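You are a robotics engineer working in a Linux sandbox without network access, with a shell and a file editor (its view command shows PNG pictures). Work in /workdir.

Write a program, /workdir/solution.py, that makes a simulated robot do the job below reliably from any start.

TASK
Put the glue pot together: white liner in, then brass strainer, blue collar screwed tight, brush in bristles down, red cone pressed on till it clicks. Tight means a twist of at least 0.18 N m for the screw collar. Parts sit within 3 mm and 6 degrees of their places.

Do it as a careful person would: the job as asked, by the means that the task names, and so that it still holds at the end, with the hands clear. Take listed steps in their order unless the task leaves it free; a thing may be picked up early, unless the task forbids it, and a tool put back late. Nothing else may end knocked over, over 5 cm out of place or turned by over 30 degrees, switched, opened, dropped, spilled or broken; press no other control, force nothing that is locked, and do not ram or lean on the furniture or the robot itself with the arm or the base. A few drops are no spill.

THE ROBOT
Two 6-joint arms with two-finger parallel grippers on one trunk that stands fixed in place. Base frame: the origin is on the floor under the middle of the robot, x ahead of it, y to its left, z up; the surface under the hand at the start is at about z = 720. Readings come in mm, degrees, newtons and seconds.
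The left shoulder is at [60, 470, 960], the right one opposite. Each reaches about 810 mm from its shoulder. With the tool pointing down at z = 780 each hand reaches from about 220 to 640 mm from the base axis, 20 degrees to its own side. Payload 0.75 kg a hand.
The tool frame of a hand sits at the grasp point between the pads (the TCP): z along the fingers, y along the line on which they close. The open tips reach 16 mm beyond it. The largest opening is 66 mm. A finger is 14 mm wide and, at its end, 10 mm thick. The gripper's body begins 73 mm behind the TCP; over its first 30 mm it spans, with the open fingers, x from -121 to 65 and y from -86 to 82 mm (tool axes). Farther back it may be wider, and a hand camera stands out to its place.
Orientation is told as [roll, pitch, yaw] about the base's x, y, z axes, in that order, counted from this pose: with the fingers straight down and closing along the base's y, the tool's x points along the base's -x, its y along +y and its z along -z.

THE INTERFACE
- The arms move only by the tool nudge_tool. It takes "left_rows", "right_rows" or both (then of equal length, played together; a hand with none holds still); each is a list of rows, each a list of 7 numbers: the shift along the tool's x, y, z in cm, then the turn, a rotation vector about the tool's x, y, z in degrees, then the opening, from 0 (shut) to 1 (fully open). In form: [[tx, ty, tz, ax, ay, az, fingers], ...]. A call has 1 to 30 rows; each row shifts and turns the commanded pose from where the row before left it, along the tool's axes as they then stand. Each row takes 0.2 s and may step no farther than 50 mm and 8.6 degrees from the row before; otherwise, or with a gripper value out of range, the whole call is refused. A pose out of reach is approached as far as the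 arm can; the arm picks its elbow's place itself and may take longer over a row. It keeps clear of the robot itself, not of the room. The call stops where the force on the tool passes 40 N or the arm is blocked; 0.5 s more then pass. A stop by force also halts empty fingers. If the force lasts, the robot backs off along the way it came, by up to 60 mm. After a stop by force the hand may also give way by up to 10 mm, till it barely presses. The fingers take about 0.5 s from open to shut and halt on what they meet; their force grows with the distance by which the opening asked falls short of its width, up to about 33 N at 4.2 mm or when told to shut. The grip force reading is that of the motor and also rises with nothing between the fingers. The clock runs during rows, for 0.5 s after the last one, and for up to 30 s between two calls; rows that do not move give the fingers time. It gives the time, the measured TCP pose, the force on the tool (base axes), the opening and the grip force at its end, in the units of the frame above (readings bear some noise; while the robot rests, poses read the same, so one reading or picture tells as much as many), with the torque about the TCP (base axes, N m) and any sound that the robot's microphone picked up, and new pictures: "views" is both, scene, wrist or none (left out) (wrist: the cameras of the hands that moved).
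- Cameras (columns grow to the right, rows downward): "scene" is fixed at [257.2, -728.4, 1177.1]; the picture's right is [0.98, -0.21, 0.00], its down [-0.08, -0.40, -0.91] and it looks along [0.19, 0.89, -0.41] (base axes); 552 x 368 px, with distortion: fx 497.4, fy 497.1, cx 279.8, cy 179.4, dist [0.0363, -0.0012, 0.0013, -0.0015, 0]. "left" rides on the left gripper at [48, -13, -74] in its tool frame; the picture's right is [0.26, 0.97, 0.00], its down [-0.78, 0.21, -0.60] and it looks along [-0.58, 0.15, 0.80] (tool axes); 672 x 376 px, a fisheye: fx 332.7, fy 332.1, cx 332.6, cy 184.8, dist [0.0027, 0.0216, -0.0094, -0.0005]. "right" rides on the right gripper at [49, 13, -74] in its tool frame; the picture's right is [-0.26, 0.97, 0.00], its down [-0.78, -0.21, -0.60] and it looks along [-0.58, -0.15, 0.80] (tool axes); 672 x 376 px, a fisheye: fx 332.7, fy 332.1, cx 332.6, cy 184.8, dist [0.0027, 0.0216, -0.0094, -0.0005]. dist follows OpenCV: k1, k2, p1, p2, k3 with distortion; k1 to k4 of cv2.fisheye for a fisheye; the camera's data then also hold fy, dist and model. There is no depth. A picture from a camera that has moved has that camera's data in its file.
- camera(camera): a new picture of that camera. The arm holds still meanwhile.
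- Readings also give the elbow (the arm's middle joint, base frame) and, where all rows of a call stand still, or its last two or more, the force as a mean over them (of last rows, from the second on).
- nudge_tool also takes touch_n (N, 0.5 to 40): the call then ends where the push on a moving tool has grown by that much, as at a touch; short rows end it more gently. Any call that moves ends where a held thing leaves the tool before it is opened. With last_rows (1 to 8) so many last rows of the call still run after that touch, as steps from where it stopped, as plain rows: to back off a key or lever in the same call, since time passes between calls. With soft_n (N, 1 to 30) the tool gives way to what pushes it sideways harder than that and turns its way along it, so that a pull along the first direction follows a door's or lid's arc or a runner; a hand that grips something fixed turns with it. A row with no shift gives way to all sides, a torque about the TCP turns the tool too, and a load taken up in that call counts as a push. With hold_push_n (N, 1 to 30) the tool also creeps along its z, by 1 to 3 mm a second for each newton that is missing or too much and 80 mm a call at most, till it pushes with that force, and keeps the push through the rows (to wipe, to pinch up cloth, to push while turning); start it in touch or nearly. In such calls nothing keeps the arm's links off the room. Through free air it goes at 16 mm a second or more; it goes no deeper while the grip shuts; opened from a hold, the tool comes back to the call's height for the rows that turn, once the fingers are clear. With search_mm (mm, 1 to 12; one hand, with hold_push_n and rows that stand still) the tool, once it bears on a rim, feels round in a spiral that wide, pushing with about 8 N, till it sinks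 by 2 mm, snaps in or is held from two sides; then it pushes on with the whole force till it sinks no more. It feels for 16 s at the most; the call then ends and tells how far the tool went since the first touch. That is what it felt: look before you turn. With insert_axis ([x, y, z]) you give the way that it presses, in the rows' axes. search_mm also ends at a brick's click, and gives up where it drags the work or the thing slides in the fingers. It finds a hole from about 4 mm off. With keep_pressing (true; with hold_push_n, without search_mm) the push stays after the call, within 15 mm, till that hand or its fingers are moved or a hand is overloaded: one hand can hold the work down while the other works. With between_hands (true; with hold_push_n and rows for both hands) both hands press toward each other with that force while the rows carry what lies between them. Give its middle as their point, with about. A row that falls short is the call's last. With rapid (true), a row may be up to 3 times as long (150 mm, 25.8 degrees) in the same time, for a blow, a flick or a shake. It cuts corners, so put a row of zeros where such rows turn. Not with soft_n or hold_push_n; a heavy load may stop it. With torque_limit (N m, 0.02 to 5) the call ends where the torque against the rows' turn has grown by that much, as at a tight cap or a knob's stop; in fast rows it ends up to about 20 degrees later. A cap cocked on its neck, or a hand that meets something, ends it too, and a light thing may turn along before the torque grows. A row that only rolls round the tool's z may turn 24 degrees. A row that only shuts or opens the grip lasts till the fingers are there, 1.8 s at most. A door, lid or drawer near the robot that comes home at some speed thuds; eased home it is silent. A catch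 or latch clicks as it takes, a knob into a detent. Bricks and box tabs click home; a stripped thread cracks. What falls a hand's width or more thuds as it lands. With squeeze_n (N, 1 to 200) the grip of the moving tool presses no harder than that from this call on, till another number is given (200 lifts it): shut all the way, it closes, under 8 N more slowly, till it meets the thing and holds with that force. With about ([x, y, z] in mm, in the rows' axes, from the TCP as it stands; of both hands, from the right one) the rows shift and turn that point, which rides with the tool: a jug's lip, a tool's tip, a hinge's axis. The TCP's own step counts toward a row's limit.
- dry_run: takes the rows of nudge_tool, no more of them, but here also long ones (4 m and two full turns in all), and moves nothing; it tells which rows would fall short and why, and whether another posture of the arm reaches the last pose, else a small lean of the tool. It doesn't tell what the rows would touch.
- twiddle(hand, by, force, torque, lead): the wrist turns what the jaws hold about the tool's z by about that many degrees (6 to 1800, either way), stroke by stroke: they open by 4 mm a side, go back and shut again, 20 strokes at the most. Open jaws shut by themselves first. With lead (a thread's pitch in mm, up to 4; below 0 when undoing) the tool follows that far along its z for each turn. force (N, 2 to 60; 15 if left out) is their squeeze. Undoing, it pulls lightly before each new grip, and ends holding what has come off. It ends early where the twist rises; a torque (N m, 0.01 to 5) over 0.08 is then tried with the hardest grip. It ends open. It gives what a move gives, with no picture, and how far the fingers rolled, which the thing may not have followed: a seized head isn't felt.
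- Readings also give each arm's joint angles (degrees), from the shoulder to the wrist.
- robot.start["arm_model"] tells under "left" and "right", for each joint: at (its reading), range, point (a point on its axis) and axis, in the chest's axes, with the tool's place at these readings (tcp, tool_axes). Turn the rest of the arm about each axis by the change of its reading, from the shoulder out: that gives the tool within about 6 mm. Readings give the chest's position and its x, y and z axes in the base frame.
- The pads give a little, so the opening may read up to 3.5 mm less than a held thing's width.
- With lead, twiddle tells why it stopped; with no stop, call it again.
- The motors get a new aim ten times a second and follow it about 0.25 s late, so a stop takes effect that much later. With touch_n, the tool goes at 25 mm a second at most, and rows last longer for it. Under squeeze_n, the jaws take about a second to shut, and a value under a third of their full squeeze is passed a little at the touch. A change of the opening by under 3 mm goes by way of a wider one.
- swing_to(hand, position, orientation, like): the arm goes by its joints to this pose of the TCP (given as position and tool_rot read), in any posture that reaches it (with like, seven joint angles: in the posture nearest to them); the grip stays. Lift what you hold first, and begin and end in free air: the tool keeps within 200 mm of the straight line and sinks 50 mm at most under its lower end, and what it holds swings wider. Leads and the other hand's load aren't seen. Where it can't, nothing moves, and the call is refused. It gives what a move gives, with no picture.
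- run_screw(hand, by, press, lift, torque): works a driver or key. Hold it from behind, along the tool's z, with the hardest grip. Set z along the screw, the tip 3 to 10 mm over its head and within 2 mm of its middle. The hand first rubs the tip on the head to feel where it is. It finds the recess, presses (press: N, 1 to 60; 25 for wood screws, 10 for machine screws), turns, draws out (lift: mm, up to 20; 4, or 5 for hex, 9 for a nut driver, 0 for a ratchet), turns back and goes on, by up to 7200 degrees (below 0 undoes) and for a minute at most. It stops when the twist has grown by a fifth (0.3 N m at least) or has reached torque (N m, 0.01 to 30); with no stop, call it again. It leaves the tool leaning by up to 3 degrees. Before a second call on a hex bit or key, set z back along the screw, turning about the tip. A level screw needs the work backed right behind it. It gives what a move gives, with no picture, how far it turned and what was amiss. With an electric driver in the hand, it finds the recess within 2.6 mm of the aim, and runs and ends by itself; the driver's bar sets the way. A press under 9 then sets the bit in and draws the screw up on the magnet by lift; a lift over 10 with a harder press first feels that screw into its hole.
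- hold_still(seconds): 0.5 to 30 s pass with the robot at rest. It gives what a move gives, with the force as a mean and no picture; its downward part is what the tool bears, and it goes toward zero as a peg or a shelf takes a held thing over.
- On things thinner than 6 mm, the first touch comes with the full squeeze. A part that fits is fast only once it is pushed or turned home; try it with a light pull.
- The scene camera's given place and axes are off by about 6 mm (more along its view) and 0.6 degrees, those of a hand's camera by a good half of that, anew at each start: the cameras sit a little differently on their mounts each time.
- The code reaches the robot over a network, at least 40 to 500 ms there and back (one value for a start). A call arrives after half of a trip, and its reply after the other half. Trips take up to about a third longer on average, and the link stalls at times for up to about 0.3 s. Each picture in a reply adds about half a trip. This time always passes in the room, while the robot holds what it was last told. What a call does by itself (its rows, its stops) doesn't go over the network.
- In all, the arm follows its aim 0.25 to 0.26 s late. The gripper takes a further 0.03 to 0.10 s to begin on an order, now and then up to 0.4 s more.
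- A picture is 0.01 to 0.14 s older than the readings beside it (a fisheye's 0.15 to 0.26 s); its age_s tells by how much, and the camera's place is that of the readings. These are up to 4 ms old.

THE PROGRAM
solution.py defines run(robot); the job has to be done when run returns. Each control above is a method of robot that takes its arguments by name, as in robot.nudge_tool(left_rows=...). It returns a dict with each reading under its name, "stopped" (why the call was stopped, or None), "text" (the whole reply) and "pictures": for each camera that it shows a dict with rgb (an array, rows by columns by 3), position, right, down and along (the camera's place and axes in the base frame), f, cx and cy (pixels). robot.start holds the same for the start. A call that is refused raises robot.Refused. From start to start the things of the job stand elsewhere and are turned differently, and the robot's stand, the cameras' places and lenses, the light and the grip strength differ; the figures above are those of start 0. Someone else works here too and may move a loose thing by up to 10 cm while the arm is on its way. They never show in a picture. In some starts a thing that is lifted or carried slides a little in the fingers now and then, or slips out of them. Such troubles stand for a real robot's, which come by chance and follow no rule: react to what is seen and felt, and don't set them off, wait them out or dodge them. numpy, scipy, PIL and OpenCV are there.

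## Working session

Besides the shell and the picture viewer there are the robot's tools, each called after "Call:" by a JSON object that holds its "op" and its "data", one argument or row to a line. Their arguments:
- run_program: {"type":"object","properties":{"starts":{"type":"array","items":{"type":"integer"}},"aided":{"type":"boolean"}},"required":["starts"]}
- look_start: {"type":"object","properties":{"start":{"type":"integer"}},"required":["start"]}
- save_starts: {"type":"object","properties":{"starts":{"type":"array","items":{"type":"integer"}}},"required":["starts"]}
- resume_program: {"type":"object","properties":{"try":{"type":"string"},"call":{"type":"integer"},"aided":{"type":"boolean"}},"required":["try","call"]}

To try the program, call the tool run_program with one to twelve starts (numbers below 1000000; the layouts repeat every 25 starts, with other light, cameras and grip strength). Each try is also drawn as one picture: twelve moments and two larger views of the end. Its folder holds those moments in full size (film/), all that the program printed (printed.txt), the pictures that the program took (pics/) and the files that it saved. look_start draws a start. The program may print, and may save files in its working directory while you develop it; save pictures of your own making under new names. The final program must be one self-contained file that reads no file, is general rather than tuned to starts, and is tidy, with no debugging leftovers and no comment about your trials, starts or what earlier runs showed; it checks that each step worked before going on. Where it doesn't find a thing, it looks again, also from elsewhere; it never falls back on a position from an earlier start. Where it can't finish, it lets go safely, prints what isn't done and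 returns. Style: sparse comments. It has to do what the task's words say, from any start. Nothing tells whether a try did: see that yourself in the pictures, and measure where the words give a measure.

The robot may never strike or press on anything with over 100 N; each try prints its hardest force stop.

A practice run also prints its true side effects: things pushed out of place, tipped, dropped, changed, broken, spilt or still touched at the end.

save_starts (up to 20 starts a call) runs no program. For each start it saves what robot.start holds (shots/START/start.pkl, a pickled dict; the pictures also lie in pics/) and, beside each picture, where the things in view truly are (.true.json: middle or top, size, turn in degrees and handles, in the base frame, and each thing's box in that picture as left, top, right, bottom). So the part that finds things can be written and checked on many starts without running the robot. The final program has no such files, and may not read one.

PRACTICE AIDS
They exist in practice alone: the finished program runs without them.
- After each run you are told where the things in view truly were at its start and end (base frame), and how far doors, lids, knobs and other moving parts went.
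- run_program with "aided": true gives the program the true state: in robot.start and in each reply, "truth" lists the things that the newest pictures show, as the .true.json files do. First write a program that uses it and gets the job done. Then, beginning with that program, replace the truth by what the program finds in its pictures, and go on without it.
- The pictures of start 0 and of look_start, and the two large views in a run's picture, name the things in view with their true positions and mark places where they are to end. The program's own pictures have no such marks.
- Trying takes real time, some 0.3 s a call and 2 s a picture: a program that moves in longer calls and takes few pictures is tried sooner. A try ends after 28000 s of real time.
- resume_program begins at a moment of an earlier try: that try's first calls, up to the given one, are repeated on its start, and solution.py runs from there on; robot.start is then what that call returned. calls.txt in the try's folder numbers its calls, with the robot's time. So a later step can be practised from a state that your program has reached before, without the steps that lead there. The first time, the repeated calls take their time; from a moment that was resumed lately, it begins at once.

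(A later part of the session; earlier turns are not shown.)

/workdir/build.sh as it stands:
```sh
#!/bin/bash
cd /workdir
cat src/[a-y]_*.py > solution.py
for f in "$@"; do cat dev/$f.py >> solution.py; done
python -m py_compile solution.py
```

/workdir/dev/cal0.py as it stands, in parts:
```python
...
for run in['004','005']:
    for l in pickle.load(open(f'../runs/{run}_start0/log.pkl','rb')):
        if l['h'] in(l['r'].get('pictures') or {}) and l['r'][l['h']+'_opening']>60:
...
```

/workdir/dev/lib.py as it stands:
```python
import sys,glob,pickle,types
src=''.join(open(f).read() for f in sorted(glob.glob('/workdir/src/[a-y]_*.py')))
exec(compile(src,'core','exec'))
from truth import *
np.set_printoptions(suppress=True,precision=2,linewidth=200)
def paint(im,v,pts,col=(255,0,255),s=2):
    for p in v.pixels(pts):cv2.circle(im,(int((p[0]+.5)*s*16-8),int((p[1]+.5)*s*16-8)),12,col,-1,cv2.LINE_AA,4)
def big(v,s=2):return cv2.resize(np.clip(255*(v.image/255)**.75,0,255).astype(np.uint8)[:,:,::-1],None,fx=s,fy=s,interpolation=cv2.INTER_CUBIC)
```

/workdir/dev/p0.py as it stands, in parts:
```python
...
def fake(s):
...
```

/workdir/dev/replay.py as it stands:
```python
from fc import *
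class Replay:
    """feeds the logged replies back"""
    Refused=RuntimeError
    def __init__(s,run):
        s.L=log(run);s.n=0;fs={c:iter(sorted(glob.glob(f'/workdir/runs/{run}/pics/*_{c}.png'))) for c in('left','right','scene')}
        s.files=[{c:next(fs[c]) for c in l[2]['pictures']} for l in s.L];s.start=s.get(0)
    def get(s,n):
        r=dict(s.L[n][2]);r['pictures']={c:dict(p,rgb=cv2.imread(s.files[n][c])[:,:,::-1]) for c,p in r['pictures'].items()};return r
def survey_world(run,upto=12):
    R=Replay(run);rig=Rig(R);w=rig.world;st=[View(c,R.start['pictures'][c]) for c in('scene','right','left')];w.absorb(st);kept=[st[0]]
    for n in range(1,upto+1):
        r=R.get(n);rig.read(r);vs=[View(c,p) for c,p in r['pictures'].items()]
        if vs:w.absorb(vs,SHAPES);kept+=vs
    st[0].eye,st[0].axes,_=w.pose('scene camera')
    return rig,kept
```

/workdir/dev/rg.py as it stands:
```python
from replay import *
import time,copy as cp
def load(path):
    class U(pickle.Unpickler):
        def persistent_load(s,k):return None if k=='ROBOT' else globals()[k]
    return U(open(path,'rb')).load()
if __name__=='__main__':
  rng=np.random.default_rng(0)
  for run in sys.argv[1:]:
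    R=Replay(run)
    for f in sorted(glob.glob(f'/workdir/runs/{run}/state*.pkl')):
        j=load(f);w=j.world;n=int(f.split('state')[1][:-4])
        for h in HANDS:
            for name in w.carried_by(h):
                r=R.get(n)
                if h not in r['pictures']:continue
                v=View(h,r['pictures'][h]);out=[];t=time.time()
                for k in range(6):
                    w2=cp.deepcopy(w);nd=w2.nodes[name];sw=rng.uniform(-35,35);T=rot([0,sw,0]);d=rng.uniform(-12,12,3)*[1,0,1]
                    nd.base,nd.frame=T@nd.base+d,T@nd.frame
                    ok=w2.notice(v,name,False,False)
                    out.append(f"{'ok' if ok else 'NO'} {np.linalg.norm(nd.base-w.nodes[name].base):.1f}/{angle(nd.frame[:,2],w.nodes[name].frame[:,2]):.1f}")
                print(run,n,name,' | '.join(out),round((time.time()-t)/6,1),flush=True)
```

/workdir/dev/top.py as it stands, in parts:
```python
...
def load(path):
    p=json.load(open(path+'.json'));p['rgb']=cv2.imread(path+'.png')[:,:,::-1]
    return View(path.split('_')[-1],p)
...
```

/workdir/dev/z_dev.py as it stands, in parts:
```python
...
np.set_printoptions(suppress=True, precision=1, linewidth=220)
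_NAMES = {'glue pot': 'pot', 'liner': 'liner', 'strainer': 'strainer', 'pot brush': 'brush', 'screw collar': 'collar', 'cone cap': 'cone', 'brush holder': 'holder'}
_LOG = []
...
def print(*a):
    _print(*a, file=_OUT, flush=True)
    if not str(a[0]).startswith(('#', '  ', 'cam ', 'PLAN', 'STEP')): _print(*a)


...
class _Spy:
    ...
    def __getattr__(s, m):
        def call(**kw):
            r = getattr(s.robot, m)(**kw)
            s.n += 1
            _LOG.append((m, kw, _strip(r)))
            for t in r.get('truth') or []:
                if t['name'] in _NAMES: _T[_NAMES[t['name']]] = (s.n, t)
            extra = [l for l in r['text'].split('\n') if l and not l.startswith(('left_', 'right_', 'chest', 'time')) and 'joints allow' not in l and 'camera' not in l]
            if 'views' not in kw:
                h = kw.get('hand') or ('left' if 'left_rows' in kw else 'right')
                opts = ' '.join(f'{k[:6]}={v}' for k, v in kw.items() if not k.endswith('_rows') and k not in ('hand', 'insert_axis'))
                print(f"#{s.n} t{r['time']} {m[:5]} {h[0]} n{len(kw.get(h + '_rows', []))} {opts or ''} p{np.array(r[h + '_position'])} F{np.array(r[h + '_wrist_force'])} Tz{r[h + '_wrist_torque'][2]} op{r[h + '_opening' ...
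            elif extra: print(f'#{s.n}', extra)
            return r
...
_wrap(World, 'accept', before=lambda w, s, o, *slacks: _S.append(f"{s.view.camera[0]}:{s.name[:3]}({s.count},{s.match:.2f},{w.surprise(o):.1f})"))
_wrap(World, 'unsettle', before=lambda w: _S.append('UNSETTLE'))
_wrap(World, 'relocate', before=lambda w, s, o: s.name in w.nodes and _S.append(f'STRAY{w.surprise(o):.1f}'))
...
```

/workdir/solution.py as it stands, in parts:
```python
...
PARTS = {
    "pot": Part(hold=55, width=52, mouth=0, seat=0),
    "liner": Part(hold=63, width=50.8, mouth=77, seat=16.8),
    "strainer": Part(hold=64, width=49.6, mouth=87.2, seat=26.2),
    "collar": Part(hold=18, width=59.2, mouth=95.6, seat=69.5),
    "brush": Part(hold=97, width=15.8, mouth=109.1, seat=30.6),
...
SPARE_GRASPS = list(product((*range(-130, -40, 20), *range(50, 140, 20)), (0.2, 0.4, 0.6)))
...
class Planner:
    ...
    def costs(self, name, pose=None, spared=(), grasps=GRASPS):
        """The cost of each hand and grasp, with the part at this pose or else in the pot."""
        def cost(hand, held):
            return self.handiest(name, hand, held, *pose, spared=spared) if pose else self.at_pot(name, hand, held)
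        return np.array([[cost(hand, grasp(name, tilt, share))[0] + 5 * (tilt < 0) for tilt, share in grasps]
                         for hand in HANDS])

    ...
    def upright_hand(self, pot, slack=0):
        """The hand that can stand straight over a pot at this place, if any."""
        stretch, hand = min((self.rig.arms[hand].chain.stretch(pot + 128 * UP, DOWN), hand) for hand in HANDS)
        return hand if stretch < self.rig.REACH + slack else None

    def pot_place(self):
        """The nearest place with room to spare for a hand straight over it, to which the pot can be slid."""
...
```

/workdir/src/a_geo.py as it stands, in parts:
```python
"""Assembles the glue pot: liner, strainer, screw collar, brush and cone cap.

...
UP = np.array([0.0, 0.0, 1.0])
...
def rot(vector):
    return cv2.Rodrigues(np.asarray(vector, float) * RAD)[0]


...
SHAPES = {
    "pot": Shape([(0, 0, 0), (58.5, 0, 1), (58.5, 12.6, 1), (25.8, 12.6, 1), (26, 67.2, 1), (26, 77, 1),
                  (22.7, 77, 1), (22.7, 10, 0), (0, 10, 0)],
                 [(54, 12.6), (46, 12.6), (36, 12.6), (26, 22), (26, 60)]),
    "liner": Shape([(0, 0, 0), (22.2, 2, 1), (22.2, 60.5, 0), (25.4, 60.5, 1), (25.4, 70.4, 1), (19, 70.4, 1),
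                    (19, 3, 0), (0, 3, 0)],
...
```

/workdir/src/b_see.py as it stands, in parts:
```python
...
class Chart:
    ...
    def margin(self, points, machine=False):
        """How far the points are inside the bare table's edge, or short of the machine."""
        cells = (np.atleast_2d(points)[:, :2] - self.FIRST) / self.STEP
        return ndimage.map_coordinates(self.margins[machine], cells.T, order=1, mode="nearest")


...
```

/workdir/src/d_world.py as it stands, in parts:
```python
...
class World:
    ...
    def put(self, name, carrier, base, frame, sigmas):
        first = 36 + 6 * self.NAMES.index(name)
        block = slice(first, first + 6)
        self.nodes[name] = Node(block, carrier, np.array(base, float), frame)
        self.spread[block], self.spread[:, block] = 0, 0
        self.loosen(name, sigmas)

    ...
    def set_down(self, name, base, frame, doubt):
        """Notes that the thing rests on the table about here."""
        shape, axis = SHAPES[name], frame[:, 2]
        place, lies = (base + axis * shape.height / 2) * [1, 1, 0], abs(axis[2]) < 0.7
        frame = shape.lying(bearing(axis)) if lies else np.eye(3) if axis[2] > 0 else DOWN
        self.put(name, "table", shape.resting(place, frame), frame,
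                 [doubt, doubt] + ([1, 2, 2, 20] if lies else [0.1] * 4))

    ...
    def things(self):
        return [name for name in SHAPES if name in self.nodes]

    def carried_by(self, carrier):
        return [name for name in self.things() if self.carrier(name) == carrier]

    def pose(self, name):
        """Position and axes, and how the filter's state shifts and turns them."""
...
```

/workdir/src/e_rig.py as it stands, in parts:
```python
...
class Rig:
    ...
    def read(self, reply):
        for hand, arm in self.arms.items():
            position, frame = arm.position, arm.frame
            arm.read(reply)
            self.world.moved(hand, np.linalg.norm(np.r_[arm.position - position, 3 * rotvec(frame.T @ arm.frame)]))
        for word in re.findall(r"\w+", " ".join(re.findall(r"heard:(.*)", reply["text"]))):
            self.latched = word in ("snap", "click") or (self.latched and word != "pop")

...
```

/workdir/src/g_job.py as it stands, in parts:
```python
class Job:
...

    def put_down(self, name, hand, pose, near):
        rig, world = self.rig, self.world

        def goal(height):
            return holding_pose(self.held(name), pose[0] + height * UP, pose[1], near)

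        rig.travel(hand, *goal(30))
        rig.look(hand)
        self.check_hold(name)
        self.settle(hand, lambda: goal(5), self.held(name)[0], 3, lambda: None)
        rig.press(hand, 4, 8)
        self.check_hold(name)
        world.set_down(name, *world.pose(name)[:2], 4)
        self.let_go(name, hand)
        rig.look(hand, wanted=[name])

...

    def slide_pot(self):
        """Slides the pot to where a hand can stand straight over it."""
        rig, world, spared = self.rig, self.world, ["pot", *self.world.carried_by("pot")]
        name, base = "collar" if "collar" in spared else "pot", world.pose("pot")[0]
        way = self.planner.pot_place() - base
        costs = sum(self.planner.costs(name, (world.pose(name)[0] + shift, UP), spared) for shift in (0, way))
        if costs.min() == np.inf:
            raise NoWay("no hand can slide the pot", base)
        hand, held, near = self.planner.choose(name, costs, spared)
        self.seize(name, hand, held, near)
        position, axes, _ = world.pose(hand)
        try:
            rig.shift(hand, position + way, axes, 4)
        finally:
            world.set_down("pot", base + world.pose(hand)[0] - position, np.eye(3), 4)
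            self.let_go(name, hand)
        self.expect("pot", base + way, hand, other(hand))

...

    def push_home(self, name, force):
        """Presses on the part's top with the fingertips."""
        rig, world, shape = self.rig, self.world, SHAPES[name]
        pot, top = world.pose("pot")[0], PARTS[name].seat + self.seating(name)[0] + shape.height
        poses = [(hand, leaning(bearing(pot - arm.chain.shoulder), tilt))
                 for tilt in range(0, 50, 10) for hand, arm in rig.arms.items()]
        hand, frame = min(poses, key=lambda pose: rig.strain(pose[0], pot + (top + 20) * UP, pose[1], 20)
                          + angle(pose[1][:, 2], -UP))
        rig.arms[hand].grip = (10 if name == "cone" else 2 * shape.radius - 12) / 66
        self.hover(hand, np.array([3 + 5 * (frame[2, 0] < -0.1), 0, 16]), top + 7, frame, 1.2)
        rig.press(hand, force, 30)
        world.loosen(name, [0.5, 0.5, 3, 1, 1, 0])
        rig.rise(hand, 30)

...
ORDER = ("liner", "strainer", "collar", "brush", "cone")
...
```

View /tmp/o.png

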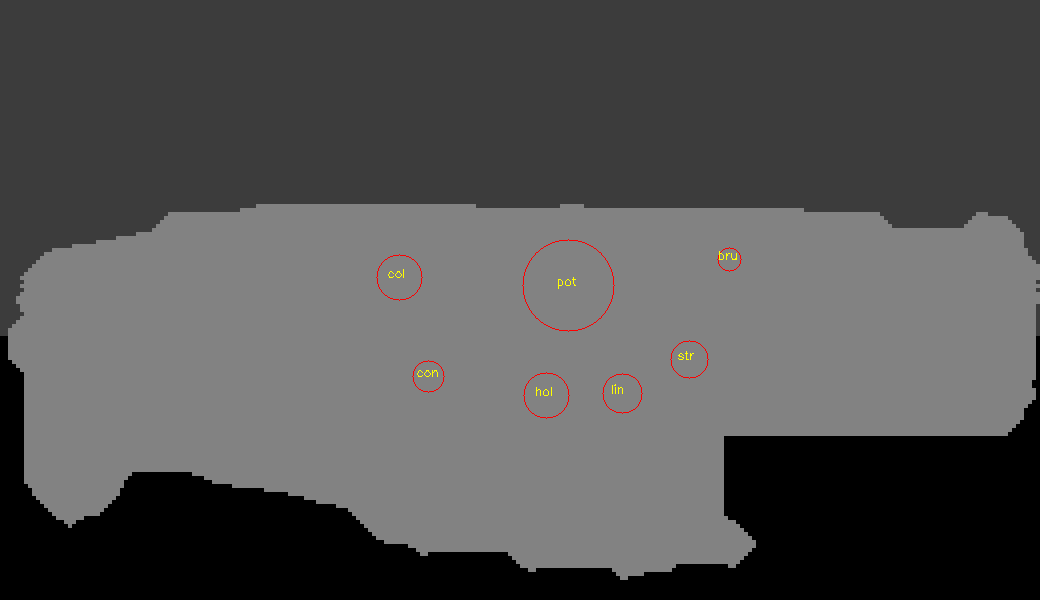

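```bash
cd /workdir/dev; cat > p1.py <<'EOF'
# p1.py SEED COUNT: plans the job on layouts in which parts have been moved by up to 10 cm
from p0 import *
rng=np.random.default_rng(int(sys.argv[1]))
def plan(j):
    P=j.planner;w=j.world;out=[]
    for n in ORDER:
        pot=w.pose('pot')[0]
        if n=='collar' and not P.upright_hand(pot):
            try:
                pl=P.pot_place();sp=['pot',*w.carried_by('pot')];c=sum(P.costs('pot',(b,UP),sp) for b in (pot,pl))
                if c.min()==np.inf:out.append('NOSLIDE')
                w.set_down('pot',pl,np.eye(3),1)
            except Trouble as e:out.append('NOPLACE')
        b=w.pose(n)[0];here=P.costs(n,(b,UP));fin=P.costs(n)
        if fin.min()==np.inf:out.append(f'NOPOT {n}')
        elif here.min()==np.inf:
            sp=P.costs(n,(b,UP),grasps=SPARE_GRASPS).min()<np.inf
            free=P.costs(n,(b,UP),list(SHAPES)).min()<np.inf
            out.append(f'NONE {n} {b[:2].round()} spare={sp} free={free}')
        elif (here+fin).min()==np.inf:out.append('relay '+n)
        w.put(n,'pot',PARTS[n].seat*UP,np.eye(3),[1]*6)
    return out
if sys.argv[2]=='stats':
    D=[];G=[]
    for s in range(25):
        w=fake(s).world;h=w.pose('holder')[0] if 'holder' in w.nodes else None
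        if h is None:continue
        ns=w.things();D+=[(w.pose(n)[0]-h)[:2] for n in ns if n!='holder']
        G+=[min(np.linalg.norm(w.pose(a)[0]-w.pose(b)[0])-SHAPES[a].radius-SHAPES[b].radius for a,b in combinations(ns,2))]
    D=np.array(D);print(D.min(0),D.max(0),np.sort(G).round());sys.exit()
for k in range(int(sys.argv[2])):
    s=int(rng.integers(25));j=fake(s);w=j.world;name=rng.choice(['pot',*ORDER])
    while True:
        p=w.pose(name)[0]+rng.uniform(40,100)*rot([0,0,rng.uniform(0,360)])[:,0]
        if w.chart.margin(p)[0]>SHAPES[name].radius+15 and all(np.linalg.norm((p-w.pose(n)[0])[:2])-SHAPES[n].radius-SHAPES[name].radius>12 for n in w.things() if n!=name):break
    w.set_down(name,p,np.eye(3),1)
    print(s,name,p[:2].round(),plan(j),flush=True)
EOF
export OMP_NUM_THREADS=1; python p1.py 0 stats; timeout 560 python p1.py 1 200 > /tmp/m1 & timeout 560 python p1.py 2 200 > /tmp/m2; wait; cat /tmp/m1 /tmp/m2 | wc -l; cat /tmp/m1 /tmp/m2 | grep -c relay; cat /tmp/m1 /tmp/m2 | grep "NO" | cut -c1-200; cd ..; grep -h -A12 "has moved" runs/02[1-4]_*/debug.txt | grep -c PLAN
```

```text
[-199. -260.] [ 21. 245.] [-22.  -5.  24.  24.  27.  28.  30.  31.  31.  34.  34.  34.  34.  35.  36.  40.  40.  40.  40.  40.  43.  44.  44.  49.]
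148
6
12 strainer [679. 172.] ['NONE strainer [679. 172.] spare=False free=False']
9 liner [720. 117.] ['NONE liner [720. 117.] spare=False free=False']
3
```

```bash
cd /workdir; ./build.sh; python dev/unused.py; ./build.sh z_dev; cat > dev/sm.py <<'EOF'
# sm.py BATCH: one line for each run of a batch
import sys,glob,re,pickle
import numpy as np
N={'liner':772,'strainer':781,'screw collar':810,'pot brush':809,'cone cap':849}
for d in sorted(glob.glob(f'/workdir/runs/{sys.argv[1]}_*'),key=lambda d:int(d.split('start')[1])):
    t=open(d+'/debug.txt').read();L=pickle.load(open(d+'/log.pkl','rb'));last={};pot=None
    for _,_,r in L:
        tr={x['name']:x for x in r.get('truth') or []}
        pot=tr.get('glue pot',pot)
        for n in N:
            if n in tr and pot:last[n]=(round(np.hypot(*np.subtract(tr[n]['centre'],pot['centre'])[:2])),round(tr[n]['centre'][2]-N[n]),tr[n]['tilt'])
    steps=[' '.join(s.split()[:2]) for s in re.findall(r'STEP (.*)',t)]
    odd=[s for s in steps if s.split()[0] in('find','put_down','slide_pot','push_home')]+[f'{s}x{steps.count(s)}' for s in set(steps) if s.split()[0] in('pick','insert') and steps.count(s)>1]
    tz=[float(x) for x in re.findall(r'hold_p=8 p.*?Tz(\S+)',t)]
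    F=max(np.linalg.norm(r[h+'_wrist_force']) for _,_,r in L for h in('left','right'))
    print(d.split('/')[-1][4:],len(L),'strokes',sum(s.startswith('stroke') for s in steps),'Tz',tz[-3:],'F',round(F),'search',t.count('search='),'uns',t.count('UNSETTLE'),'heard',re.findall(r'heard: (\w+)',t),'off',{k[:9]:v for k,v in last.items() if v[0]>1 or abs(v[1])>1 or v[2]>1},odd)
EOF
python dev/sm.py 028
```

```text
unused def run
start26 201 strokes 4 Tz [0.31, 0.34, 0.44] F 21 search 1 uns 0 heard ['snap'] off {} ['put_down cone', 'pick conex2']
start33 218 strokes 4 Tz [0.3, 0.35, 0.42] F 22 search 1 uns 0 heard ['snap'] off {} ['push_home strainer', 'push_home cone']
start34 13 strokes 0 Tz [] F 10 search 0 uns 0 heard [] off {'liner': (152, -17, 0), 'strainer': (178, -26, 0), 'screw col': (210, -70, 0), 'pot brush': (205, -32, 0), 'cone cap': (208, -101, 0)} []
```

Call:
{"op": "run_program", "data": {
  "starts": [34,35,36,37,38,39,40,41,42,43,44,45],
  "aided": true
}}

```text
start 34: the program ran to its end; ended at 615 s after 201 calls; force stops 0; side effects: none; picture: runs/029_start34/film.png
truly, at the start (base frame, mm): glue pot middle [504.0, 66.0, 759.0], turned -106.0 degrees; liner middle [639.0, 135.0, 755.0], turned 29.0 degrees; strainer middle [595.0, 219.0, 755.0], turned -155.0 degrees; pot brush middle [471.0, 268.0, 777.0], turned -166.0 degrees; screw collar middle [496.0, -144.0, 740.0], turned 108.0 degrees; cone cap middle [619.0, -107.0, 748.0], turned -1.0 degrees; gluer switch middle [732.0, 305.0, 831.0], turned to -45.0 degrees (shut -45.0, open 45.0); belt switch middle [732.0, 362.0, 831.0], turned to -45.0 degrees (shut -45.0, open 45.0); belt speed dial middle [732.0, 419.0, 831.0], turned to -45.0 degrees (shut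 -45.0, open 45.0); heater switch middle [732.0, 476.0, 831.0], turned to -45.0 degrees (shut -45.0, open 45.0); temperature dial middle [732.0, 533.0, 831.0], turned to 0.0 degrees (shut -45.0, open 45.0); brush holder middle [642.0, 40.0, 749.0], turned -90.0 degrees
truly, at the end (base frame, mm): glue pot middle [482.0, 80.0, 759.0], turned -105.0 degrees; screw collar middle [482.0, 80.0, 810.0], turned 31.0 degrees; cone cap middle [482.0, 80.0, 849.0], turned 43.0 degrees; belt switch middle [732.0, 362.0, 831.0], turned to -45.0 degrees (shut -45.0, open 45.0); belt speed dial middle [732.0, 419.0, 831.0], turned to -45.0 degrees (shut -45.0, open 45.0); gluer switch middle [732.0, 305.0, 831.0], turned to -45.0 degrees (shut -45.0, open 45.0); heater switch middle [732.0, 476.0, 831.0], turned to -45.0 degrees (shut -45.0, open 45.0); temperature dial middle [732.0, 533.0, 831.0], turned to 0.0 degrees (shut -45.0, open 45.0)
truly, parts that move: gluer switch turns from -45 (shut) to 45 (open) degrees: -45 at the start, -45 to -45 on the way, -45 at the end; belt switch turns from -45 (shut) to 45 (open) degrees: -45 at the start, -45 to -45 on the way, -45 at the end; belt speed dial turns from -45 (shut) to 45 (open) degrees: -45 at the start, -45 to -45 on the way, -45 at the end; heater switch turns from -45 (shut) to 45 (open) degrees: -45 at the start, -45 to -45 on the way, -45 at the end; temperature dial turns from -45 (shut) to 45 (open) degrees: 0 at the start, 0 to 0 on the way, 0 at the end
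The glue pot is put together.
real 1248 cpu 79 calls 201

start 35: the program ran to its end; ended at 533 s after 171 calls; force stops 0; side effects: none; picture: runs/029_start35/film.png
truly, at the start (base frame, mm): glue pot middle [415.0, 55.0, 759.0], turned -2.0 degrees; liner middle [417.0, 226.0, 755.0], turned 117.0 degrees; strainer middle [521.0, 180.0, 755.0], turned 134.0 degrees; pot brush middle [554.0, -132.0, 777.0], turned 132.0 degrees; screw collar middle [446.0, -150.0, 740.0], turned -42.0 degrees; cone cap middle [386.0, -61.0, 748.0], turned 29.0 degrees; brush holder middle [542.0, 40.0, 749.0], turned -90.0 degrees; gluer switch middle [632.0, 305.0, 831.0], turned to -45.0 degrees (shut -45.0, open 45.0); belt switch middle [632.0, 362.0, 831.0], turned to -45.0 degrees (shut -45.0, open 45.0)
truly, at the end (base frame, mm): glue pot middle [415.0, 54.0, 759.0], turned -2.0 degrees; screw collar middle [415.0, 54.0, 810.0], turned -73.0 degrees; cone cap middle [415.0, 54.0, 849.0], turned -1.0 degrees; belt switch middle [632.0, 362.0, 831.0], turned to -45.0 degrees (shut -45.0, open 45.0); belt speed dial middle [632.0, 419.0, 831.0], turned to -45.0 degrees (shut -45.0, open 45.0); gluer switch middle [632.0, 305.0, 831.0], turned to -45.0 degrees (shut -45.0, open 45.0); heater switch middle [632.0, 476.0, 831.0], turned to -45.0 degrees (shut -45.0, open 45.0); temperature dial middle [632.0, 533.0, 831.0], turned to 0.0 degrees (shut -45.0, open 45.0)
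truly, parts that move: gluer switch turns from -45 (shut) to 45 (open) degrees: -45 at the start, -45 to -45 on the way, -45 at the end; belt switch turns from -45 (shut) to 45 (open) degrees: -45 at the start, -45 to -45 on the way, -45 at the end; belt speed dial turns from -45 (shut) to 45 (open) degrees: -45 at the start, -45 to -45 on the way, -45 at the end; heater switch turns from -45 (shut) to 45 (open) degrees: -45 at the start, -45 to -45 on the way, -45 at the end; temperature dial turns from -45 (shut) to 45 (open) degrees: 0 at the start, 0 to 0 on the way, 0 at the end; glue roller turns from 0 (shut) to 360 (open) degrees: 0 at the start, 0 to 0 on the way, 0 at the end
The glue pot is put together.
real 1117 cpu 88 calls 171

start 36: the program ran to its end; ended at 532 s after 170 calls; force stops 0; side effects: none; picture: runs/029_start36/film.png
truly, at the start (base frame, mm): glue pot middle [379.0, -77.0, 759.0], turned -100.0 degrees; liner middle [459.0, 164.0, 755.0], turned 119.0 degrees; strainer middle [453.0, 51.0, 755.0], turned 101.0 degrees; pot brush middle [503.0, -78.0, 785.0], turned 73.0 degrees; screw collar middle [384.0, -217.0, 740.0], turned -94.0 degrees; cone cap middle [506.0, -253.0, 748.0], turned 42.0 degrees; brush holder middle [498.0, -56.0, 749.0], turned -99.0 degrees; gluer switch middle [632.0, 205.0, 831.0], turned to -45.0 degrees (shut -45.0, open 45.0); belt switch middle [632.0, 262.0, 831.0], turned to -45.0 degrees (shut -45.0, open 45.0); belt speed dial middle [632.0, 319.0, 831.0], turned to -45.0 degrees (shut -45.0, open 45.0)
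truly, at the end (base frame, mm): glue pot middle [380.0, -77.0, 759.0], turned -100.0 degrees; screw collar middle [380.0, -77.0, 810.0], turned -102.0 degrees; cone cap middle [380.0, -77.0, 849.0], turned 63.0 degrees; heater switch middle [632.0, 376.0, 831.0], turned to -45.0 degrees (shut -45.0, open 45.0); belt speed dial middle [632.0, 319.0, 831.0], turned to -45.0 degrees (shut -45.0, open 45.0); temperature dial middle [632.0, 433.0, 831.0], turned to 0.0 degrees (shut -45.0, open 45.0); belt switch middle [632.0, 262.0, 831.0], turned to -45.0 degrees (shut -45.0, open 45.0); gluer switch middle [632.0, 205.0, 831.0], turned to -45.0 degrees (shut -45.0, open 45.0); brush holder middle [498.0, -56.0, 749.0], turned -99.0 degrees
truly, parts that move: gluer switch turns from -45 (shut) to 45 (open) degrees: -45 at the start, -45 to -45 on the way, -45 at the end; belt switch turns from -45 (shut) to 45 (open) degrees: -45 at the start, -45 to -45 on the way, -45 at the end; belt speed dial turns from -45 (shut) to 45 (open) degrees: -45 at the start, -45 to -45 on the way, -45 at the end; heater switch turns from -45 (shut) to 45 (open) degrees: -45 at the start, -45 to -45 on the way, -45 at the end; temperature dial turns from -45 (shut) to 45 (open) degrees: 0 at the start, 0 to 0 on the way, 0 at the end
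With the liner: the liner has moved.
The glue pot is put together.
real 1116 cpu 90 calls 170

start 37: the program ran to its end; ended at 548 s after 183 calls; force stops 0; side effects: none; picture: runs/029_start37/film.png
truly, at the start (base frame, mm): glue pot middle [467.0, -6.0, 759.0], turned -106.0 degrees; liner middle [481.0, 158.0, 755.0], turned -24.0 degrees; strainer middle [583.0, 196.0, 755.0], turned 139.0 degrees; pot brush middle [600.0, -32.0, 777.0], turned 35.0 degrees; screw collar middle [472.0, -217.0, 740.0], turned 86.0 degrees; cone cap middle [581.0, -179.0, 748.0], turned -62.0 degrees; brush holder middle [605.0, 8.0, 749.0], turned -95.0 degrees; gluer switch middle [682.0, 255.0, 831.0], turned to -45.0 degrees (shut -45.0, open 45.0)
truly, at the end (base frame, mm): glue pot middle [446.0, -29.0, 759.0], turned -107.0 degrees; screw collar middle [446.0, -29.0, 810.0], turned 98.0 degrees; cone cap middle [446.0, -29.0, 849.0], turned -43.0 degrees; belt speed dial middle [682.0, 369.0, 831.0], turned to -45.0 degrees (shut -45.0, open 45.0); heater switch middle [682.0, 426.0, 831.0], turned to -45.0 degrees (shut -45.0, open 45.0); belt switch middle [682.0, 312.0, 831.0], turned to -45.0 degrees (shut -45.0, open 45.0); temperature dial middle [682.0, 483.0, 831.0], turned to 0.0 degrees (shut -45.0, open 45.0); gluer switch middle [682.0, 255.0, 831.0], turned to -45.0 degrees (shut -45.0, open 45.0)
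truly, parts that move: gluer switch turns from -45 (shut) to 45 (open) degrees: -45 at the start, -45 to -45 on the way, -45 at the end; belt switch turns from -45 (shut) to 45 (open) degrees: -45 at the start, -45 to -45 on the way, -45 at the end; belt speed dial turns from -45 (shut) to 45 (open) degrees: -45 at the start, -45 to -45 on the way, -45 at the end; heater switch turns from -45 (shut) to 45 (open) degrees: -45 at the start, -45 to -45 on the way, -45 at the end; temperature dial turns from -45 (shut) to 45 (open) degrees: 0 at the start, 0 to 0 on the way, 0 at the end
The glue pot is put together.
real 1145 cpu 88 calls 183

start 38: the program ran to its end; ended at 560 s after 205 calls; force stops 0; side effects: none; picture: runs/029_start38/film.png
truly, at the start (base frame, mm): glue pot middle [476.0, 47.0, 759.0], turned -94.0 degrees; liner middle [436.0, 242.0, 755.0], turned -155.0 degrees; strainer middle [584.0, 164.0, 755.0], turned -106.0 degrees; pot brush middle [472.0, 154.0, 777.0], turned 0.0 degrees; screw collar middle [431.0, -171.0, 740.0], turned -91.0 degrees; cone cap middle [586.0, -199.0, 748.0], turned -96.0 degrees; brush holder middle [592.0, 40.0, 749.0], turned -90.0 degrees; gluer switch middle [682.0, 305.0, 831.0], turned to -45.0 degrees (shut -45.0, open 45.0); belt switch middle [682.0, 362.0, 831.0], turned to -45.0 degrees (shut -45.0, open 45.0); belt speed dial middle [682.0, 419.0, 831.0], turned to -45.0 degrees (shut -45.0, open 45.0)
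truly, at the end (base frame, mm): glue pot middle [470.0, 48.0, 759.0], turned -91.0 degrees; screw collar middle [470.0, 48.0, 810.0], turned 44.0 degrees; cone cap middle [470.0, 48.0, 849.0], turned -109.0 degrees; belt switch middle [682.0, 362.0, 831.0], turned to -45.0 degrees (shut -45.0, open 45.0); belt speed dial middle [682.0, 419.0, 831.0], turned to -45.0 degrees (shut -45.0, open 45.0); gluer switch middle [682.0, 305.0, 831.0], turned to -45.0 degrees (shut -45.0, open 45.0); heater switch middle [682.0, 476.0, 831.0], turned to -45.0 degrees (shut -45.0, open 45.0); temperature dial middle [682.0, 533.0, 831.0], turned to 0.0 degrees (shut -45.0, open 45.0)
truly, parts that move: gluer switch turns from -45 (shut) to 45 (open) degrees: -45 at the start, -45 to -45 on the way, -45 at the end; belt switch turns from -45 (shut) to 45 (open) degrees: -45 at the start, -45 to -45 on the way, -45 at the end; belt speed dial turns from -45 (shut) to 45 (open) degrees: -45 at the start, -45 to -45 on the way, -45 at the end; heater switch turns from -45 (shut) to 45 (open) degrees: -45 at the start, -45 to -45 on the way, -45 at the end; temperature dial turns from -45 (shut) to 45 (open) degrees: 0 at the start, 0 to 0 on the way, 0 at the end
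The glue pot is put together.
real 1155 cpu 85 calls 205

start 39: the program ran to its end; ended at 566 s after 183 calls; force stops 0; side effects: none; picture: runs/029_start39/film.png
truly, at the start (base frame, mm): glue pot middle [361.0, 79.0, 759.0], turned -171.0 degrees; liner middle [486.0, 218.0, 755.0], turned 165.0 degrees; strainer middle [478.0, 133.0, 755.0], turned 102.0 degrees; pot brush middle [367.0, 210.0, 777.0], turned -137.0 degrees; screw collar middle [357.0, -144.0, 740.0], turned -137.0 degrees; cone cap middle [436.0, -58.0, 748.0], turned 162.0 degrees; gluer switch middle [582.0, 305.0, 831.0], turned to -45.0 degrees (shut -45.0, open 45.0); belt switch middle [582.0, 362.0, 831.0], turned to -45.0 degrees (shut -45.0, open 45.0); brush holder middle [492.0, 40.0, 749.0], turned -90.0 degrees; belt speed dial middle [582.0, 419.0, 831.0], turned to -45.0 degrees (shut -45.0, open 45.0)
truly, at the end (base frame, mm): glue pot middle [364.0, 78.0, 759.0], turned -173.0 degrees; screw collar middle [364.0, 78.0, 810.0], turned -87.0 degrees; cone cap middle [364.0, 78.0, 849.0], turned 164.0 degrees; belt switch middle [582.0, 362.0, 831.0], turned to -45.0 degrees (shut -45.0, open 45.0); belt speed dial middle [582.0, 419.0, 831.0], turned to -45.0 degrees (shut -45.0, open 45.0); gluer switch middle [582.0, 305.0, 831.0], turned to -45.0 degrees (shut -45.0, open 45.0); heater switch middle [582.0, 476.0, 831.0], turned to -45.0 degrees (shut -45.0, open 45.0); temperature dial middle [582.0, 533.0, 831.0], turned to 0.0 degrees (shut -45.0, open 45.0); brush holder middle [492.0, 40.0, 749.0], turned -90.0 degrees
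truly, parts that move: gluer switch turns from -45 (shut) to 45 (open) degrees: -45 at the start, -45 to -45 on the way, -45 at the end; belt switch turns from -45 (shut) to 45 (open) degrees: -45 at the start, -45 to -45 on the way, -45 at the end; belt speed dial turns from -45 (shut) to 45 (open) degrees: -45 at the start, -45 to -45 on the way, -45 at the end; heater switch turns from -45 (shut) to 45 (open) degrees: -45 at the start, -45 to -45 on the way, -45 at the end; temperature dial turns from -45 (shut) to 45 (open) degrees: 0 at the start, 0 to 0 on the way, 0 at the end
The glue pot is put together.
real 1127 cpu 79 calls 183

start 40: the program ran to its end; ended at 580 s after 211 calls; force stops 0; side effects: none; picture: runs/029_start40/film.png
truly, at the start (base frame, mm): glue pot middle [448.0, -17.0, 759.0], turned -88.0 degrees; liner middle [590.0, 127.0, 755.0], turned -74.0 degrees; strainer middle [438.0, 125.0, 755.0], turned 103.0 degrees; pot brush middle [476.0, -227.0, 777.0], turned -162.0 degrees; screw collar middle [417.0, -144.0, 740.0], turned -99.0 degrees; cone cap middle [600.0, -196.0, 748.0], turned 180.0 degrees; brush holder middle [592.0, -10.0, 749.0], turned -90.0 degrees; gluer switch middle [682.0, 255.0, 831.0], turned to -45.0 degrees (shut -45.0, open 45.0)
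truly, at the end (base frame, mm): glue pot middle [436.0, -25.0, 759.0], turned -89.0 degrees; screw collar middle [436.0, -25.0, 810.0], turned 30.0 degrees; cone cap middle [436.0, -25.0, 849.0], turned -155.0 degrees; belt speed dial middle [682.0, 369.0, 831.0], turned to -45.0 degrees (shut -45.0, open 45.0); heater switch middle [682.0, 426.0, 831.0], turned to -45.0 degrees (shut -45.0, open 45.0); belt switch middle [682.0, 312.0, 831.0], turned to -45.0 degrees (shut -45.0, open 45.0); temperature dial middle [682.0, 483.0, 831.0], turned to 0.0 degrees (shut -45.0, open 45.0); gluer switch middle [682.0, 255.0, 831.0], turned to -45.0 degrees (shut -45.0, open 45.0)
truly, parts that move: gluer switch turns from -45 (shut) to 45 (open) degrees: -45 at the start, -45 to -45 on the way, -45 at the end; belt switch turns from -45 (shut) to 45 (open) degrees: -45 at the start, -45 to -45 on the way, -45 at the end; belt speed dial turns from -45 (shut) to 45 (open) degrees: -45 at the start, -45 to -45 on the way, -45 at the end; heater switch turns from -45 (shut) to 45 (open) degrees: -45 at the start, -45 to -45 on the way, -45 at the end; temperature dial turns from -45 (shut) to 45 (open) degrees: 0 at the start, 0 to 0 on the way, 0 at the end
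The glue pot is put together.
real 1185 cpu 93 calls 211

start 41: the program ran to its end; ended at 573 s after 201 calls; force stops 0; side effects: none; picture: runs/029_start41/film.png
truly, at the start (base frame, mm): glue pot middle [478.0, 52.0, 759.0], turned -86.0 degrees; liner middle [503.0, 260.0, 755.0], turned -13.0 degrees; strainer middle [584.0, -108.0, 755.0], turned -2.0 degrees; pot brush middle [595.0, 178.0, 777.0], turned 124.0 degrees; screw collar middle [393.0, -68.0, 740.0], turned -121.0 degrees; cone cap middle [518.0, -180.0, 748.0], turned -10.0 degrees
truly, at the end (base frame, mm): glue pot middle [473.0, 56.0, 759.0], turned -89.0 degrees; screw collar middle [473.0, 56.0, 810.0], turned -133.0 degrees; cone cap middle [473.0, 56.0, 849.0], turned 91.0 degrees; belt switch middle [682.0, 362.0, 831.0], turned to -45.0 degrees (shut -45.0, open 45.0); belt speed dial middle [682.0, 419.0, 831.0], turned to -45.0 degrees (shut -45.0, open 45.0); gluer switch middle [682.0, 305.0, 831.0], turned to -45.0 degrees (shut -45.0, open 45.0); heater switch middle [682.0, 476.0, 831.0], turned to -45.0 degrees (shut -45.0, open 45.0); temperature dial middle [682.0, 533.0, 831.0], turned to 0.0 degrees (shut -45.0, open 45.0)
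truly, parts that move: gluer switch turns from -45 (shut) to 45 (open) degrees: -45 at the start, -45 to -45 on the way, -45 at the end; belt switch turns from -45 (shut) to 45 (open) degrees: -45 at the start, -45 to -45 on the way, -45 at the end; belt speed dial turns from -45 (shut) to 45 (open) degrees: -45 at the start, -45 to -45 on the way, -45 at the end; heater switch turns from -45 (shut) to 45 (open) degrees: -45 at the start, -45 to -45 on the way, -45 at the end; temperature dial turns from -45 (shut) to 45 (open) degrees: 0 at the start, 0 to 0 on the way, 0 at the end
With the liner: the liner has moved.
The glue pot is put together.
real 1130 cpu 87 calls 201

start 42: the program ran to its end; ended at 517 s after 183 calls; force stops 0; side effects: none; picture: runs/029_start42/film.png
truly, at the start (base frame, mm): glue pot middle [404.0, 51.0, 759.0], turned 147.0 degrees; liner middle [541.0, 159.0, 755.0], turned 2.0 degrees; strainer middle [479.0, 231.0, 755.0], turned 173.0 degrees; pot brush middle [483.0, -95.0, 777.0], turned 174.0 degrees; screw collar middle [378.0, -185.0, 740.0], turned 40.0 degrees; cone cap middle [529.0, -167.0, 748.0], turned 60.0 degrees; gluer switch middle [632.0, 305.0, 831.0], turned to -45.0 degrees (shut -45.0, open 45.0); belt switch middle [632.0, 362.0, 831.0], turned to -45.0 degrees (shut -45.0, open 45.0); brush holder middle [542.0, 40.0, 749.0], turned -90.0 degrees; belt speed dial middle [632.0, 419.0, 831.0], turned to -45.0 degrees (shut -45.0, open 45.0); temperature dial middle [632.0, 533.0, 831.0], turned to 0.0 degrees (shut -45.0, open 45.0)
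truly, at the end (base frame, mm): glue pot middle [405.0, 50.0, 759.0], turned 147.0 degrees; screw collar middle [405.0, 50.0, 810.0], turned -158.0 degrees; cone cap middle [405.0, 50.0, 849.0], turned 103.0 degrees; belt switch middle [632.0, 362.0, 831.0], turned to -45.0 degrees (shut -45.0, open 45.0); belt speed dial middle [632.0, 419.0, 831.0], turned to -45.0 degrees (shut -45.0, open 45.0); gluer switch middle [632.0, 305.0, 831.0], turned to -45.0 degrees (shut -45.0, open 45.0); heater switch middle [632.0, 476.0, 831.0], turned to -45.0 degrees (shut -45.0, open 45.0); temperature dial middle [632.0, 533.0, 831.0], turned to 0.0 degrees (shut -45.0, open 45.0)
truly, parts that move: gluer switch turns from -45 (shut) to 45 (open) degrees: -45 at the start, -45 to -45 on the way, -45 at the end; belt switch turns from -45 (shut) to 45 (open) degrees: -45 at the start, -45 to -45 on the way, -45 at the end; belt speed dial turns from -45 (shut) to 45 (open) degrees: -45 at the start, -45 to -45 on the way, -45 at the end; temperature dial turns from -45 (shut) to 45 (open) degrees: 0 at the start, 0 to 0 on the way, 0 at the end; heater switch turns from -45 (shut) to 45 (open) degrees: -45 at the start, -45 to -45 on the way, -45 at the end
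The glue pot is put together.
real 1092 cpu 87 calls 183

start 43: the program ran to its end; ended at 603 s after 213 calls; force stops 0; side effects: none; picture: runs/029_start43/film.png
truly, at the start (base frame, mm): glue pot middle [544.0, -97.0, 759.0], turned -109.0 degrees; liner middle [530.0, 134.0, 755.0], turned -128.0 degrees; strainer middle [410.0, 9.0, 755.0], turned -63.0 degrees; pot brush middle [353.0, 90.0, 777.0], turned 51.0 degrees; screw collar middle [433.0, 181.0, 740.0], turned 146.0 degrees; cone cap middle [413.0, -143.0, 748.0], turned -103.0 degrees; brush holder middle [542.0, 40.0, 749.0], turned -90.0 degrees; gluer switch middle [632.0, 305.0, 831.0], turned to -45.0 degrees (shut -45.0, open 45.0); belt switch middle [632.0, 362.0, 831.0], turned to -45.0 degrees (shut -45.0, open 45.0)
truly, at the end (base frame, mm): glue pot middle [523.0, -121.0, 759.0], turned -108.0 degrees; screw collar middle [523.0, -121.0, 810.0], turned 89.0 degrees; cone cap middle [523.0, -121.0, 849.0], turned -119.0 degrees; belt switch middle [632.0, 362.0, 831.0], turned to -45.0 degrees (shut -45.0, open 45.0); belt speed dial middle [632.0, 419.0, 831.0], turned to -45.0 degrees (shut -45.0, open 45.0); gluer switch middle [632.0, 305.0, 831.0], turned to -45.0 degrees (shut -45.0, open 45.0); heater switch middle [632.0, 476.0, 831.0], turned to -45.0 degrees (shut -45.0, open 45.0); temperature dial middle [632.0, 533.0, 831.0], turned to 0.0 degrees (shut -45.0, open 45.0)
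truly, parts that move: gluer switch turns from -45 (shut) to 45 (open) degrees: -45 at the start, -45 to -45 on the way, -45 at the end; belt switch turns from -45 (shut) to 45 (open) degrees: -45 at the start, -45 to -45 on the way, -45 at the end; belt speed dial turns from -45 (shut) to 45 (open) degrees: -45 at the start, -45 to -45 on the way, -45 at the end; temperature dial turns from -45 (shut) to 45 (open) degrees: 0 at the start, 0 to 0 on the way, 0 at the end; heater switch turns from -45 (shut) to 45 (open) degrees: -45 at the start, -45 to -45 on the way, -45 at the end
The glue pot is put together.
real 1230 cpu 122 calls 213

start 44: the program ran to its end; ended at 648 s after 232 calls; force stops 0; side effects: none; picture: runs/029_start44/film.png
truly, at the start (base frame, mm): glue pot middle [497.0, -56.0, 759.0], turned -83.0 degrees; liner middle [491.0, 95.0, 755.0], turned -174.0 degrees; strainer middle [537.0, 187.0, 755.0], turned 119.0 degrees; pot brush middle [641.0, -119.0, 777.0], turned -94.0 degrees; screw collar middle [522.0, -190.0, 740.0], turned -61.0 degrees; cone cap middle [630.0, -266.0, 748.0], turned -70.0 degrees; gluer switch middle [732.0, 205.0, 831.0], turned to -45.0 degrees (shut -45.0, open 45.0); belt switch middle [732.0, 262.0, 831.0], turned to -45.0 degrees (shut -45.0, open 45.0); belt speed dial middle [732.0, 319.0, 831.0], turned to -45.0 degrees (shut -45.0, open 45.0); brush holder middle [642.0, -60.0, 749.0], turned -90.0 degrees; heater switch middle [732.0, 376.0, 831.0], turned to -45.0 degrees (shut -45.0, open 45.0)
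truly, at the end (base frame, mm): glue pot middle [485.0, -64.0, 759.0], turned -83.0 degrees; screw collar middle [485.0, -64.0, 810.0], turned -88.0 degrees; cone cap middle [485.0, -64.0, 849.0], turned -38.0 degrees; heater switch middle [732.0, 376.0, 831.0], turned to -45.0 degrees (shut -45.0, open 45.0); belt speed dial middle [732.0, 319.0, 831.0], turned to -45.0 degrees (shut -45.0, open 45.0); temperature dial middle [732.0, 433.0, 831.0], turned to 0.0 degrees (shut -45.0, open 45.0); belt switch middle [732.0, 262.0, 831.0], turned to -45.0 degrees (shut -45.0, open 45.0); gluer switch middle [732.0, 205.0, 831.0], turned to -45.0 degrees (shut -45.0, open 45.0)
truly, parts that move: gluer switch turns from -45 (shut) to 45 (open) degrees: -45 at the start, -45 to -45 on the way, -45 at the end; belt switch turns from -45 (shut) to 45 (open) degrees: -45 at the start, -45 to -45 on the way, -45 at the end; belt speed dial turns from -45 (shut) to 45 (open) degrees: -45 at the start, -45 to -45 on the way, -45 at the end; heater switch turns from -45 (shut) to 45 (open) degrees: -45 at the start, -45 to -45 on the way, -45 at the end; temperature dial turns from -45 (shut) to 45 (open) degrees: 0 at the start, 0 to 0 on the way, 0 at the end
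With the strainer: the strainer has slipped out.
The glue pot is put together.
real 1319 cpu 127 calls 232

start 45: the program ran to its end; ended at 28 s after 6 calls; force stops 0; side effects: none; picture: runs/029_start45/film.png
truly, at the start (base frame, mm): glue pot middle [370.0, 140.0, 759.0], turned -90.0 degrees; liner middle [377.0, 294.0, 755.0], turned 59.0 degrees; strainer middle [367.0, 379.0, 755.0], turned 37.0 degrees; pot brush middle [351.0, -74.0, 777.0], turned -73.0 degrees; screw collar middle [328.0, 19.0, 740.0], turned -18.0 degrees; cone cap middle [498.0, -3.0, 748.0], turned -39.0 degrees; belt switch middle [582.0, 462.0, 831.0], turned to -45.0 degrees (shut -45.0, open 45.0); gluer switch middle [582.0, 405.0, 831.0], turned to -45.0 degrees (shut -45.0, open 45.0); belt speed dial middle [582.0, 519.0, 831.0], turned to -45.0 degrees (shut -45.0, open 45.0); heater switch middle [582.0, 576.0, 831.0], turned to -45.0 degrees (shut -45.0, open 45.0); temperature dial middle [582.0, 633.0, 831.0], turned to 0.0 degrees (shut -45.0, open 45.0); brush holder middle [492.0, 140.0, 749.0], turned -90.0 degrees
truly, at the end (base frame, mm): glue pot middle [370.0, 140.0, 759.0], turned -90.0 degrees; liner middle [377.0, 294.0, 755.0], turned 59.0 degrees; strainer middle [367.0, 379.0, 755.0], turned 37.0 degrees; pot brush middle [351.0, -74.0, 777.0], turned -73.0 degrees; screw collar middle [328.0, 19.0, 740.0], turned -18.0 degrees; cone cap middle [498.0, -3.0, 748.0], turned -39.0 degrees; belt switch middle [582.0, 462.0, 831.0], turned to -45.0 degrees (shut -45.0, open 45.0); gluer switch middle [582.0, 405.0, 831.0], turned to -45.0 degrees (shut -45.0, open 45.0); belt speed dial middle [582.0, 519.0, 831.0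], turned to -45.0 degrees (shut -45.0, open 45.0); temperature dial middle [582.0, 633.0, 831.0], turned to 0.0 degrees (shut -45.0, open 45.0); brush holder middle [492.0, 140.0, 749.0], turned -90.0 degrees
truly, parts that move: belt switch turns from -45 (shut) to 45 (open) degrees: -45 at the start, -45 to -45 on the way, -45 at the end; gluer switch turns from -45 (shut) to 45 (open) degrees: -45 at the start, -45 to -45 on the way, -45 at the end; belt speed dial turns from -45 (shut) to 45 (open) degrees: -45 at the start, -45 to -45 on the way, -45 at the end; heater switch turns from -45 (shut) to 45 (open) degrees: -45 at the start, -45 to -45 on the way, -45 at the end; temperature dial turns from -45 (shut) to 45 (open) degrees: 0 at the start, 0 to 0 on the way, 0 at the end
Giving up: out of reach.
Not done: liner, strainer, collar, brush, cone.
real 49 cpu 7 calls 6
```

```bash
cd /workdir; python dev/sm.py 029 | cut -c1-260; cut -c1-300 runs/029_start45/debug.txt; cd dev; cat > q.py <<'EOF'
from rg import *
L=log('029_start45')
for n,l in enumerate(L):print(n,l[2]['left_joint angles'],l[2]['left_position'],l[2]['left_tool_rot'],l[2]['right_position'],l[2]['right_elbow'])
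EOF
python q.py
```

```text
start34 202 strokes 4 Tz [0.06, 0.3, 0.5] F 22 search 0 uns 0 heard ['snap'] off {} ['slide_pot', 'push_home cone']
start35 172 strokes 4 Tz [0.1, 0.34, 0.42] F 18 search 1 uns 0 heard ['snap'] off {} []
start36 171 strokes 4 Tz [0.36, 0.38, 0.41] F 16 search 0 uns 0 heard ['snap'] off {} ['pick linerx2']
start37 184 strokes 4 Tz [0.36, 0.33, 0.4] F 23 search 0 uns 0 heard ['snap'] off {} ['slide_pot']
start38 206 strokes 4 Tz [0.11, 0.28, 0.4] F 22 search 0 uns 0 heard ['snap'] off {} ['slide_pot', 'push_home cone']
start39 184 strokes 4 Tz [0.35, 0.37, 0.42] F 18 search 0 uns 0 heard ['snap'] off {} ['push_home cone']
start40 212 strokes 4 Tz [0.08, 0.38, 0.46] F 22 search 0 uns 0 heard ['snap'] off {} ['slide_pot', 'push_home cone', 'push_home cone']
start41 202 strokes 4 Tz [0.29, 0.33, 0.41] F 23 search 0 uns 0 heard ['snap'] off {} ['slide_pot', 'push_home cone', 'pick linerx2']
start42 184 strokes 4 Tz [0.04, 0.28, 0.44] F 19 search 0 uns 0 heard ['snap'] off {} ['push_home cone']
start43 214 strokes 4 Tz [0.3, 0.34, 0.4] F 25 search 0 uns 0 heard ['snap'] off {} ['slide_pot', 'put_down collar', 'push_home cone', 'pick collarx2']
start44 233 strokes 4 Tz [-0.02, 0.24, 0.45] F 22 search 0 uns 0 heard ['snap'] off {} ['find strainer', 'slide_pot', 'pick strainerx2', 'insert brushx2', 'pick brushx2']
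start45 7 strokes 0 Tz [] F 9 search 0 uns 0 heard [] off {'liner': (154, -17, 0), 'strainer': (239, -26, 0), 'screw col': (128, -70, 0), 'pot brush': (215, -32, 0), 'cone cap': (192, -101, 0)} []
    see #0 s:pot(197,0.92,0.9) s:lin(108,0.94,0.5) s:str(108,0.89,2.6) s:col(88,0.93,0.7) s:bru(58,0.94,1.3) l:pot(121,0.95,0.8) l:lin(87,0.91,2.2) l:str(69,0.85,0.7) r:pot(261,0.79,1.4) r:lin(120,0.85,1.8) r:str(97,0.85,1.8) r:col(158,0.86,2.1) r:bru(85,0.87,1.2) r:con(58,1.00,1.2)
        pot*[376.1 133.2 718.8][ 0. -0.]
#1 t9.3 nudge l n13  p[ 328.8  305.9 1052.5] F[-7.7  3.5 -3.5] Tz0.02 op52.8/0.0 
#3 t12.2 nudge l n26  p[ 329.   306.8 1093.6] F[-6.8  3.6 -5.4] Tz0.02 op38.0/0.1 ['left hand out of reach, approached as far as the arm can: row 4 (row 4: joint 5 at its end (1 is at the shoulder); short by 3.0 mm and 0.0 degrees)']
Giving up: out of reach.
#4 t19.2 nudge r n30  p[ 375.3 -330.8 1010.4] F[6.3 1.3 2.3] Tz0.08 op66.0/0.0 
#5 t21.7 nudge r n9  p[ 355.9 -364.2  994.9] F[6.8 0.5 1.5] Tz0.11 op66.0/0.1 
#6 t27.7 nudge l n26  p[353.3 436.  989.5] F[7.8 0.3 2. ] Tz-0.03 op38.0/0.0 
Not done: liner, strainer, collar, brush, cone.
real 49 cpu 7 calls 6
0 [4.8, -12.1, 0.0, 103.7, -0.1, 89.0, 4.6] [352.1, 445.9, 1057.6] [0.1, 0.6, -0.1] [290.1, 3.7, 1039.1] [166.9, -250.4, 1140.0]
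1 [22.6, 11.8, 0.0, 83.5, 15.8, 117.5, 28.1] [328.8, 305.9, 1052.5] [0.5, 36.0, 2.6] [290.1, 3.5, 1039.3] [166.9, -250.4, 1140.0]
2 [22.6, 11.8, 0.0, 83.4, 15.8, 117.5, 28.1] [328.9, 305.9, 1052.6] [0.5, 36.0, 2.6] [290.0, 3.5, 1039.4] [166.9, -250.4, 1140.0]
3 [22.6, 11.9, 0.0, 75.6, 16.8, 125.3, 30.4] [329.0, 306.8, 1093.6] [0.9, 36.3, 2.4] [290.0, 3.5, 1039.4] [166.9, -250.4, 1140.0]
4 [22.7, 11.9, 0.0, 75.1, 16.9, 125.5, 30.5] [329.6, 306.2, 1095.5] [0.7, 36.0, 2.3] [375.3, -330.8, 1010.4] [96.7, -466.9, 1263.2]
5 [22.7, 11.9, 0.0, 75.1, 16.9, 125.5, 30.5] [329.6, 306.0, 1095.8] [0.7, 36.0, 2.2] [355.9, -364.2, 994.9] [69.5, -468.8, 1267.2]
6 [-3.9, -10.2, 0.0, 116.4, 16.1, 75.3, -92.0] [353.3, 436.0, 989.5] [-1.6, -15.6, -83.6] [355.3, -364.3, 994.4] [67.7, -468.6, 1268.2]
```

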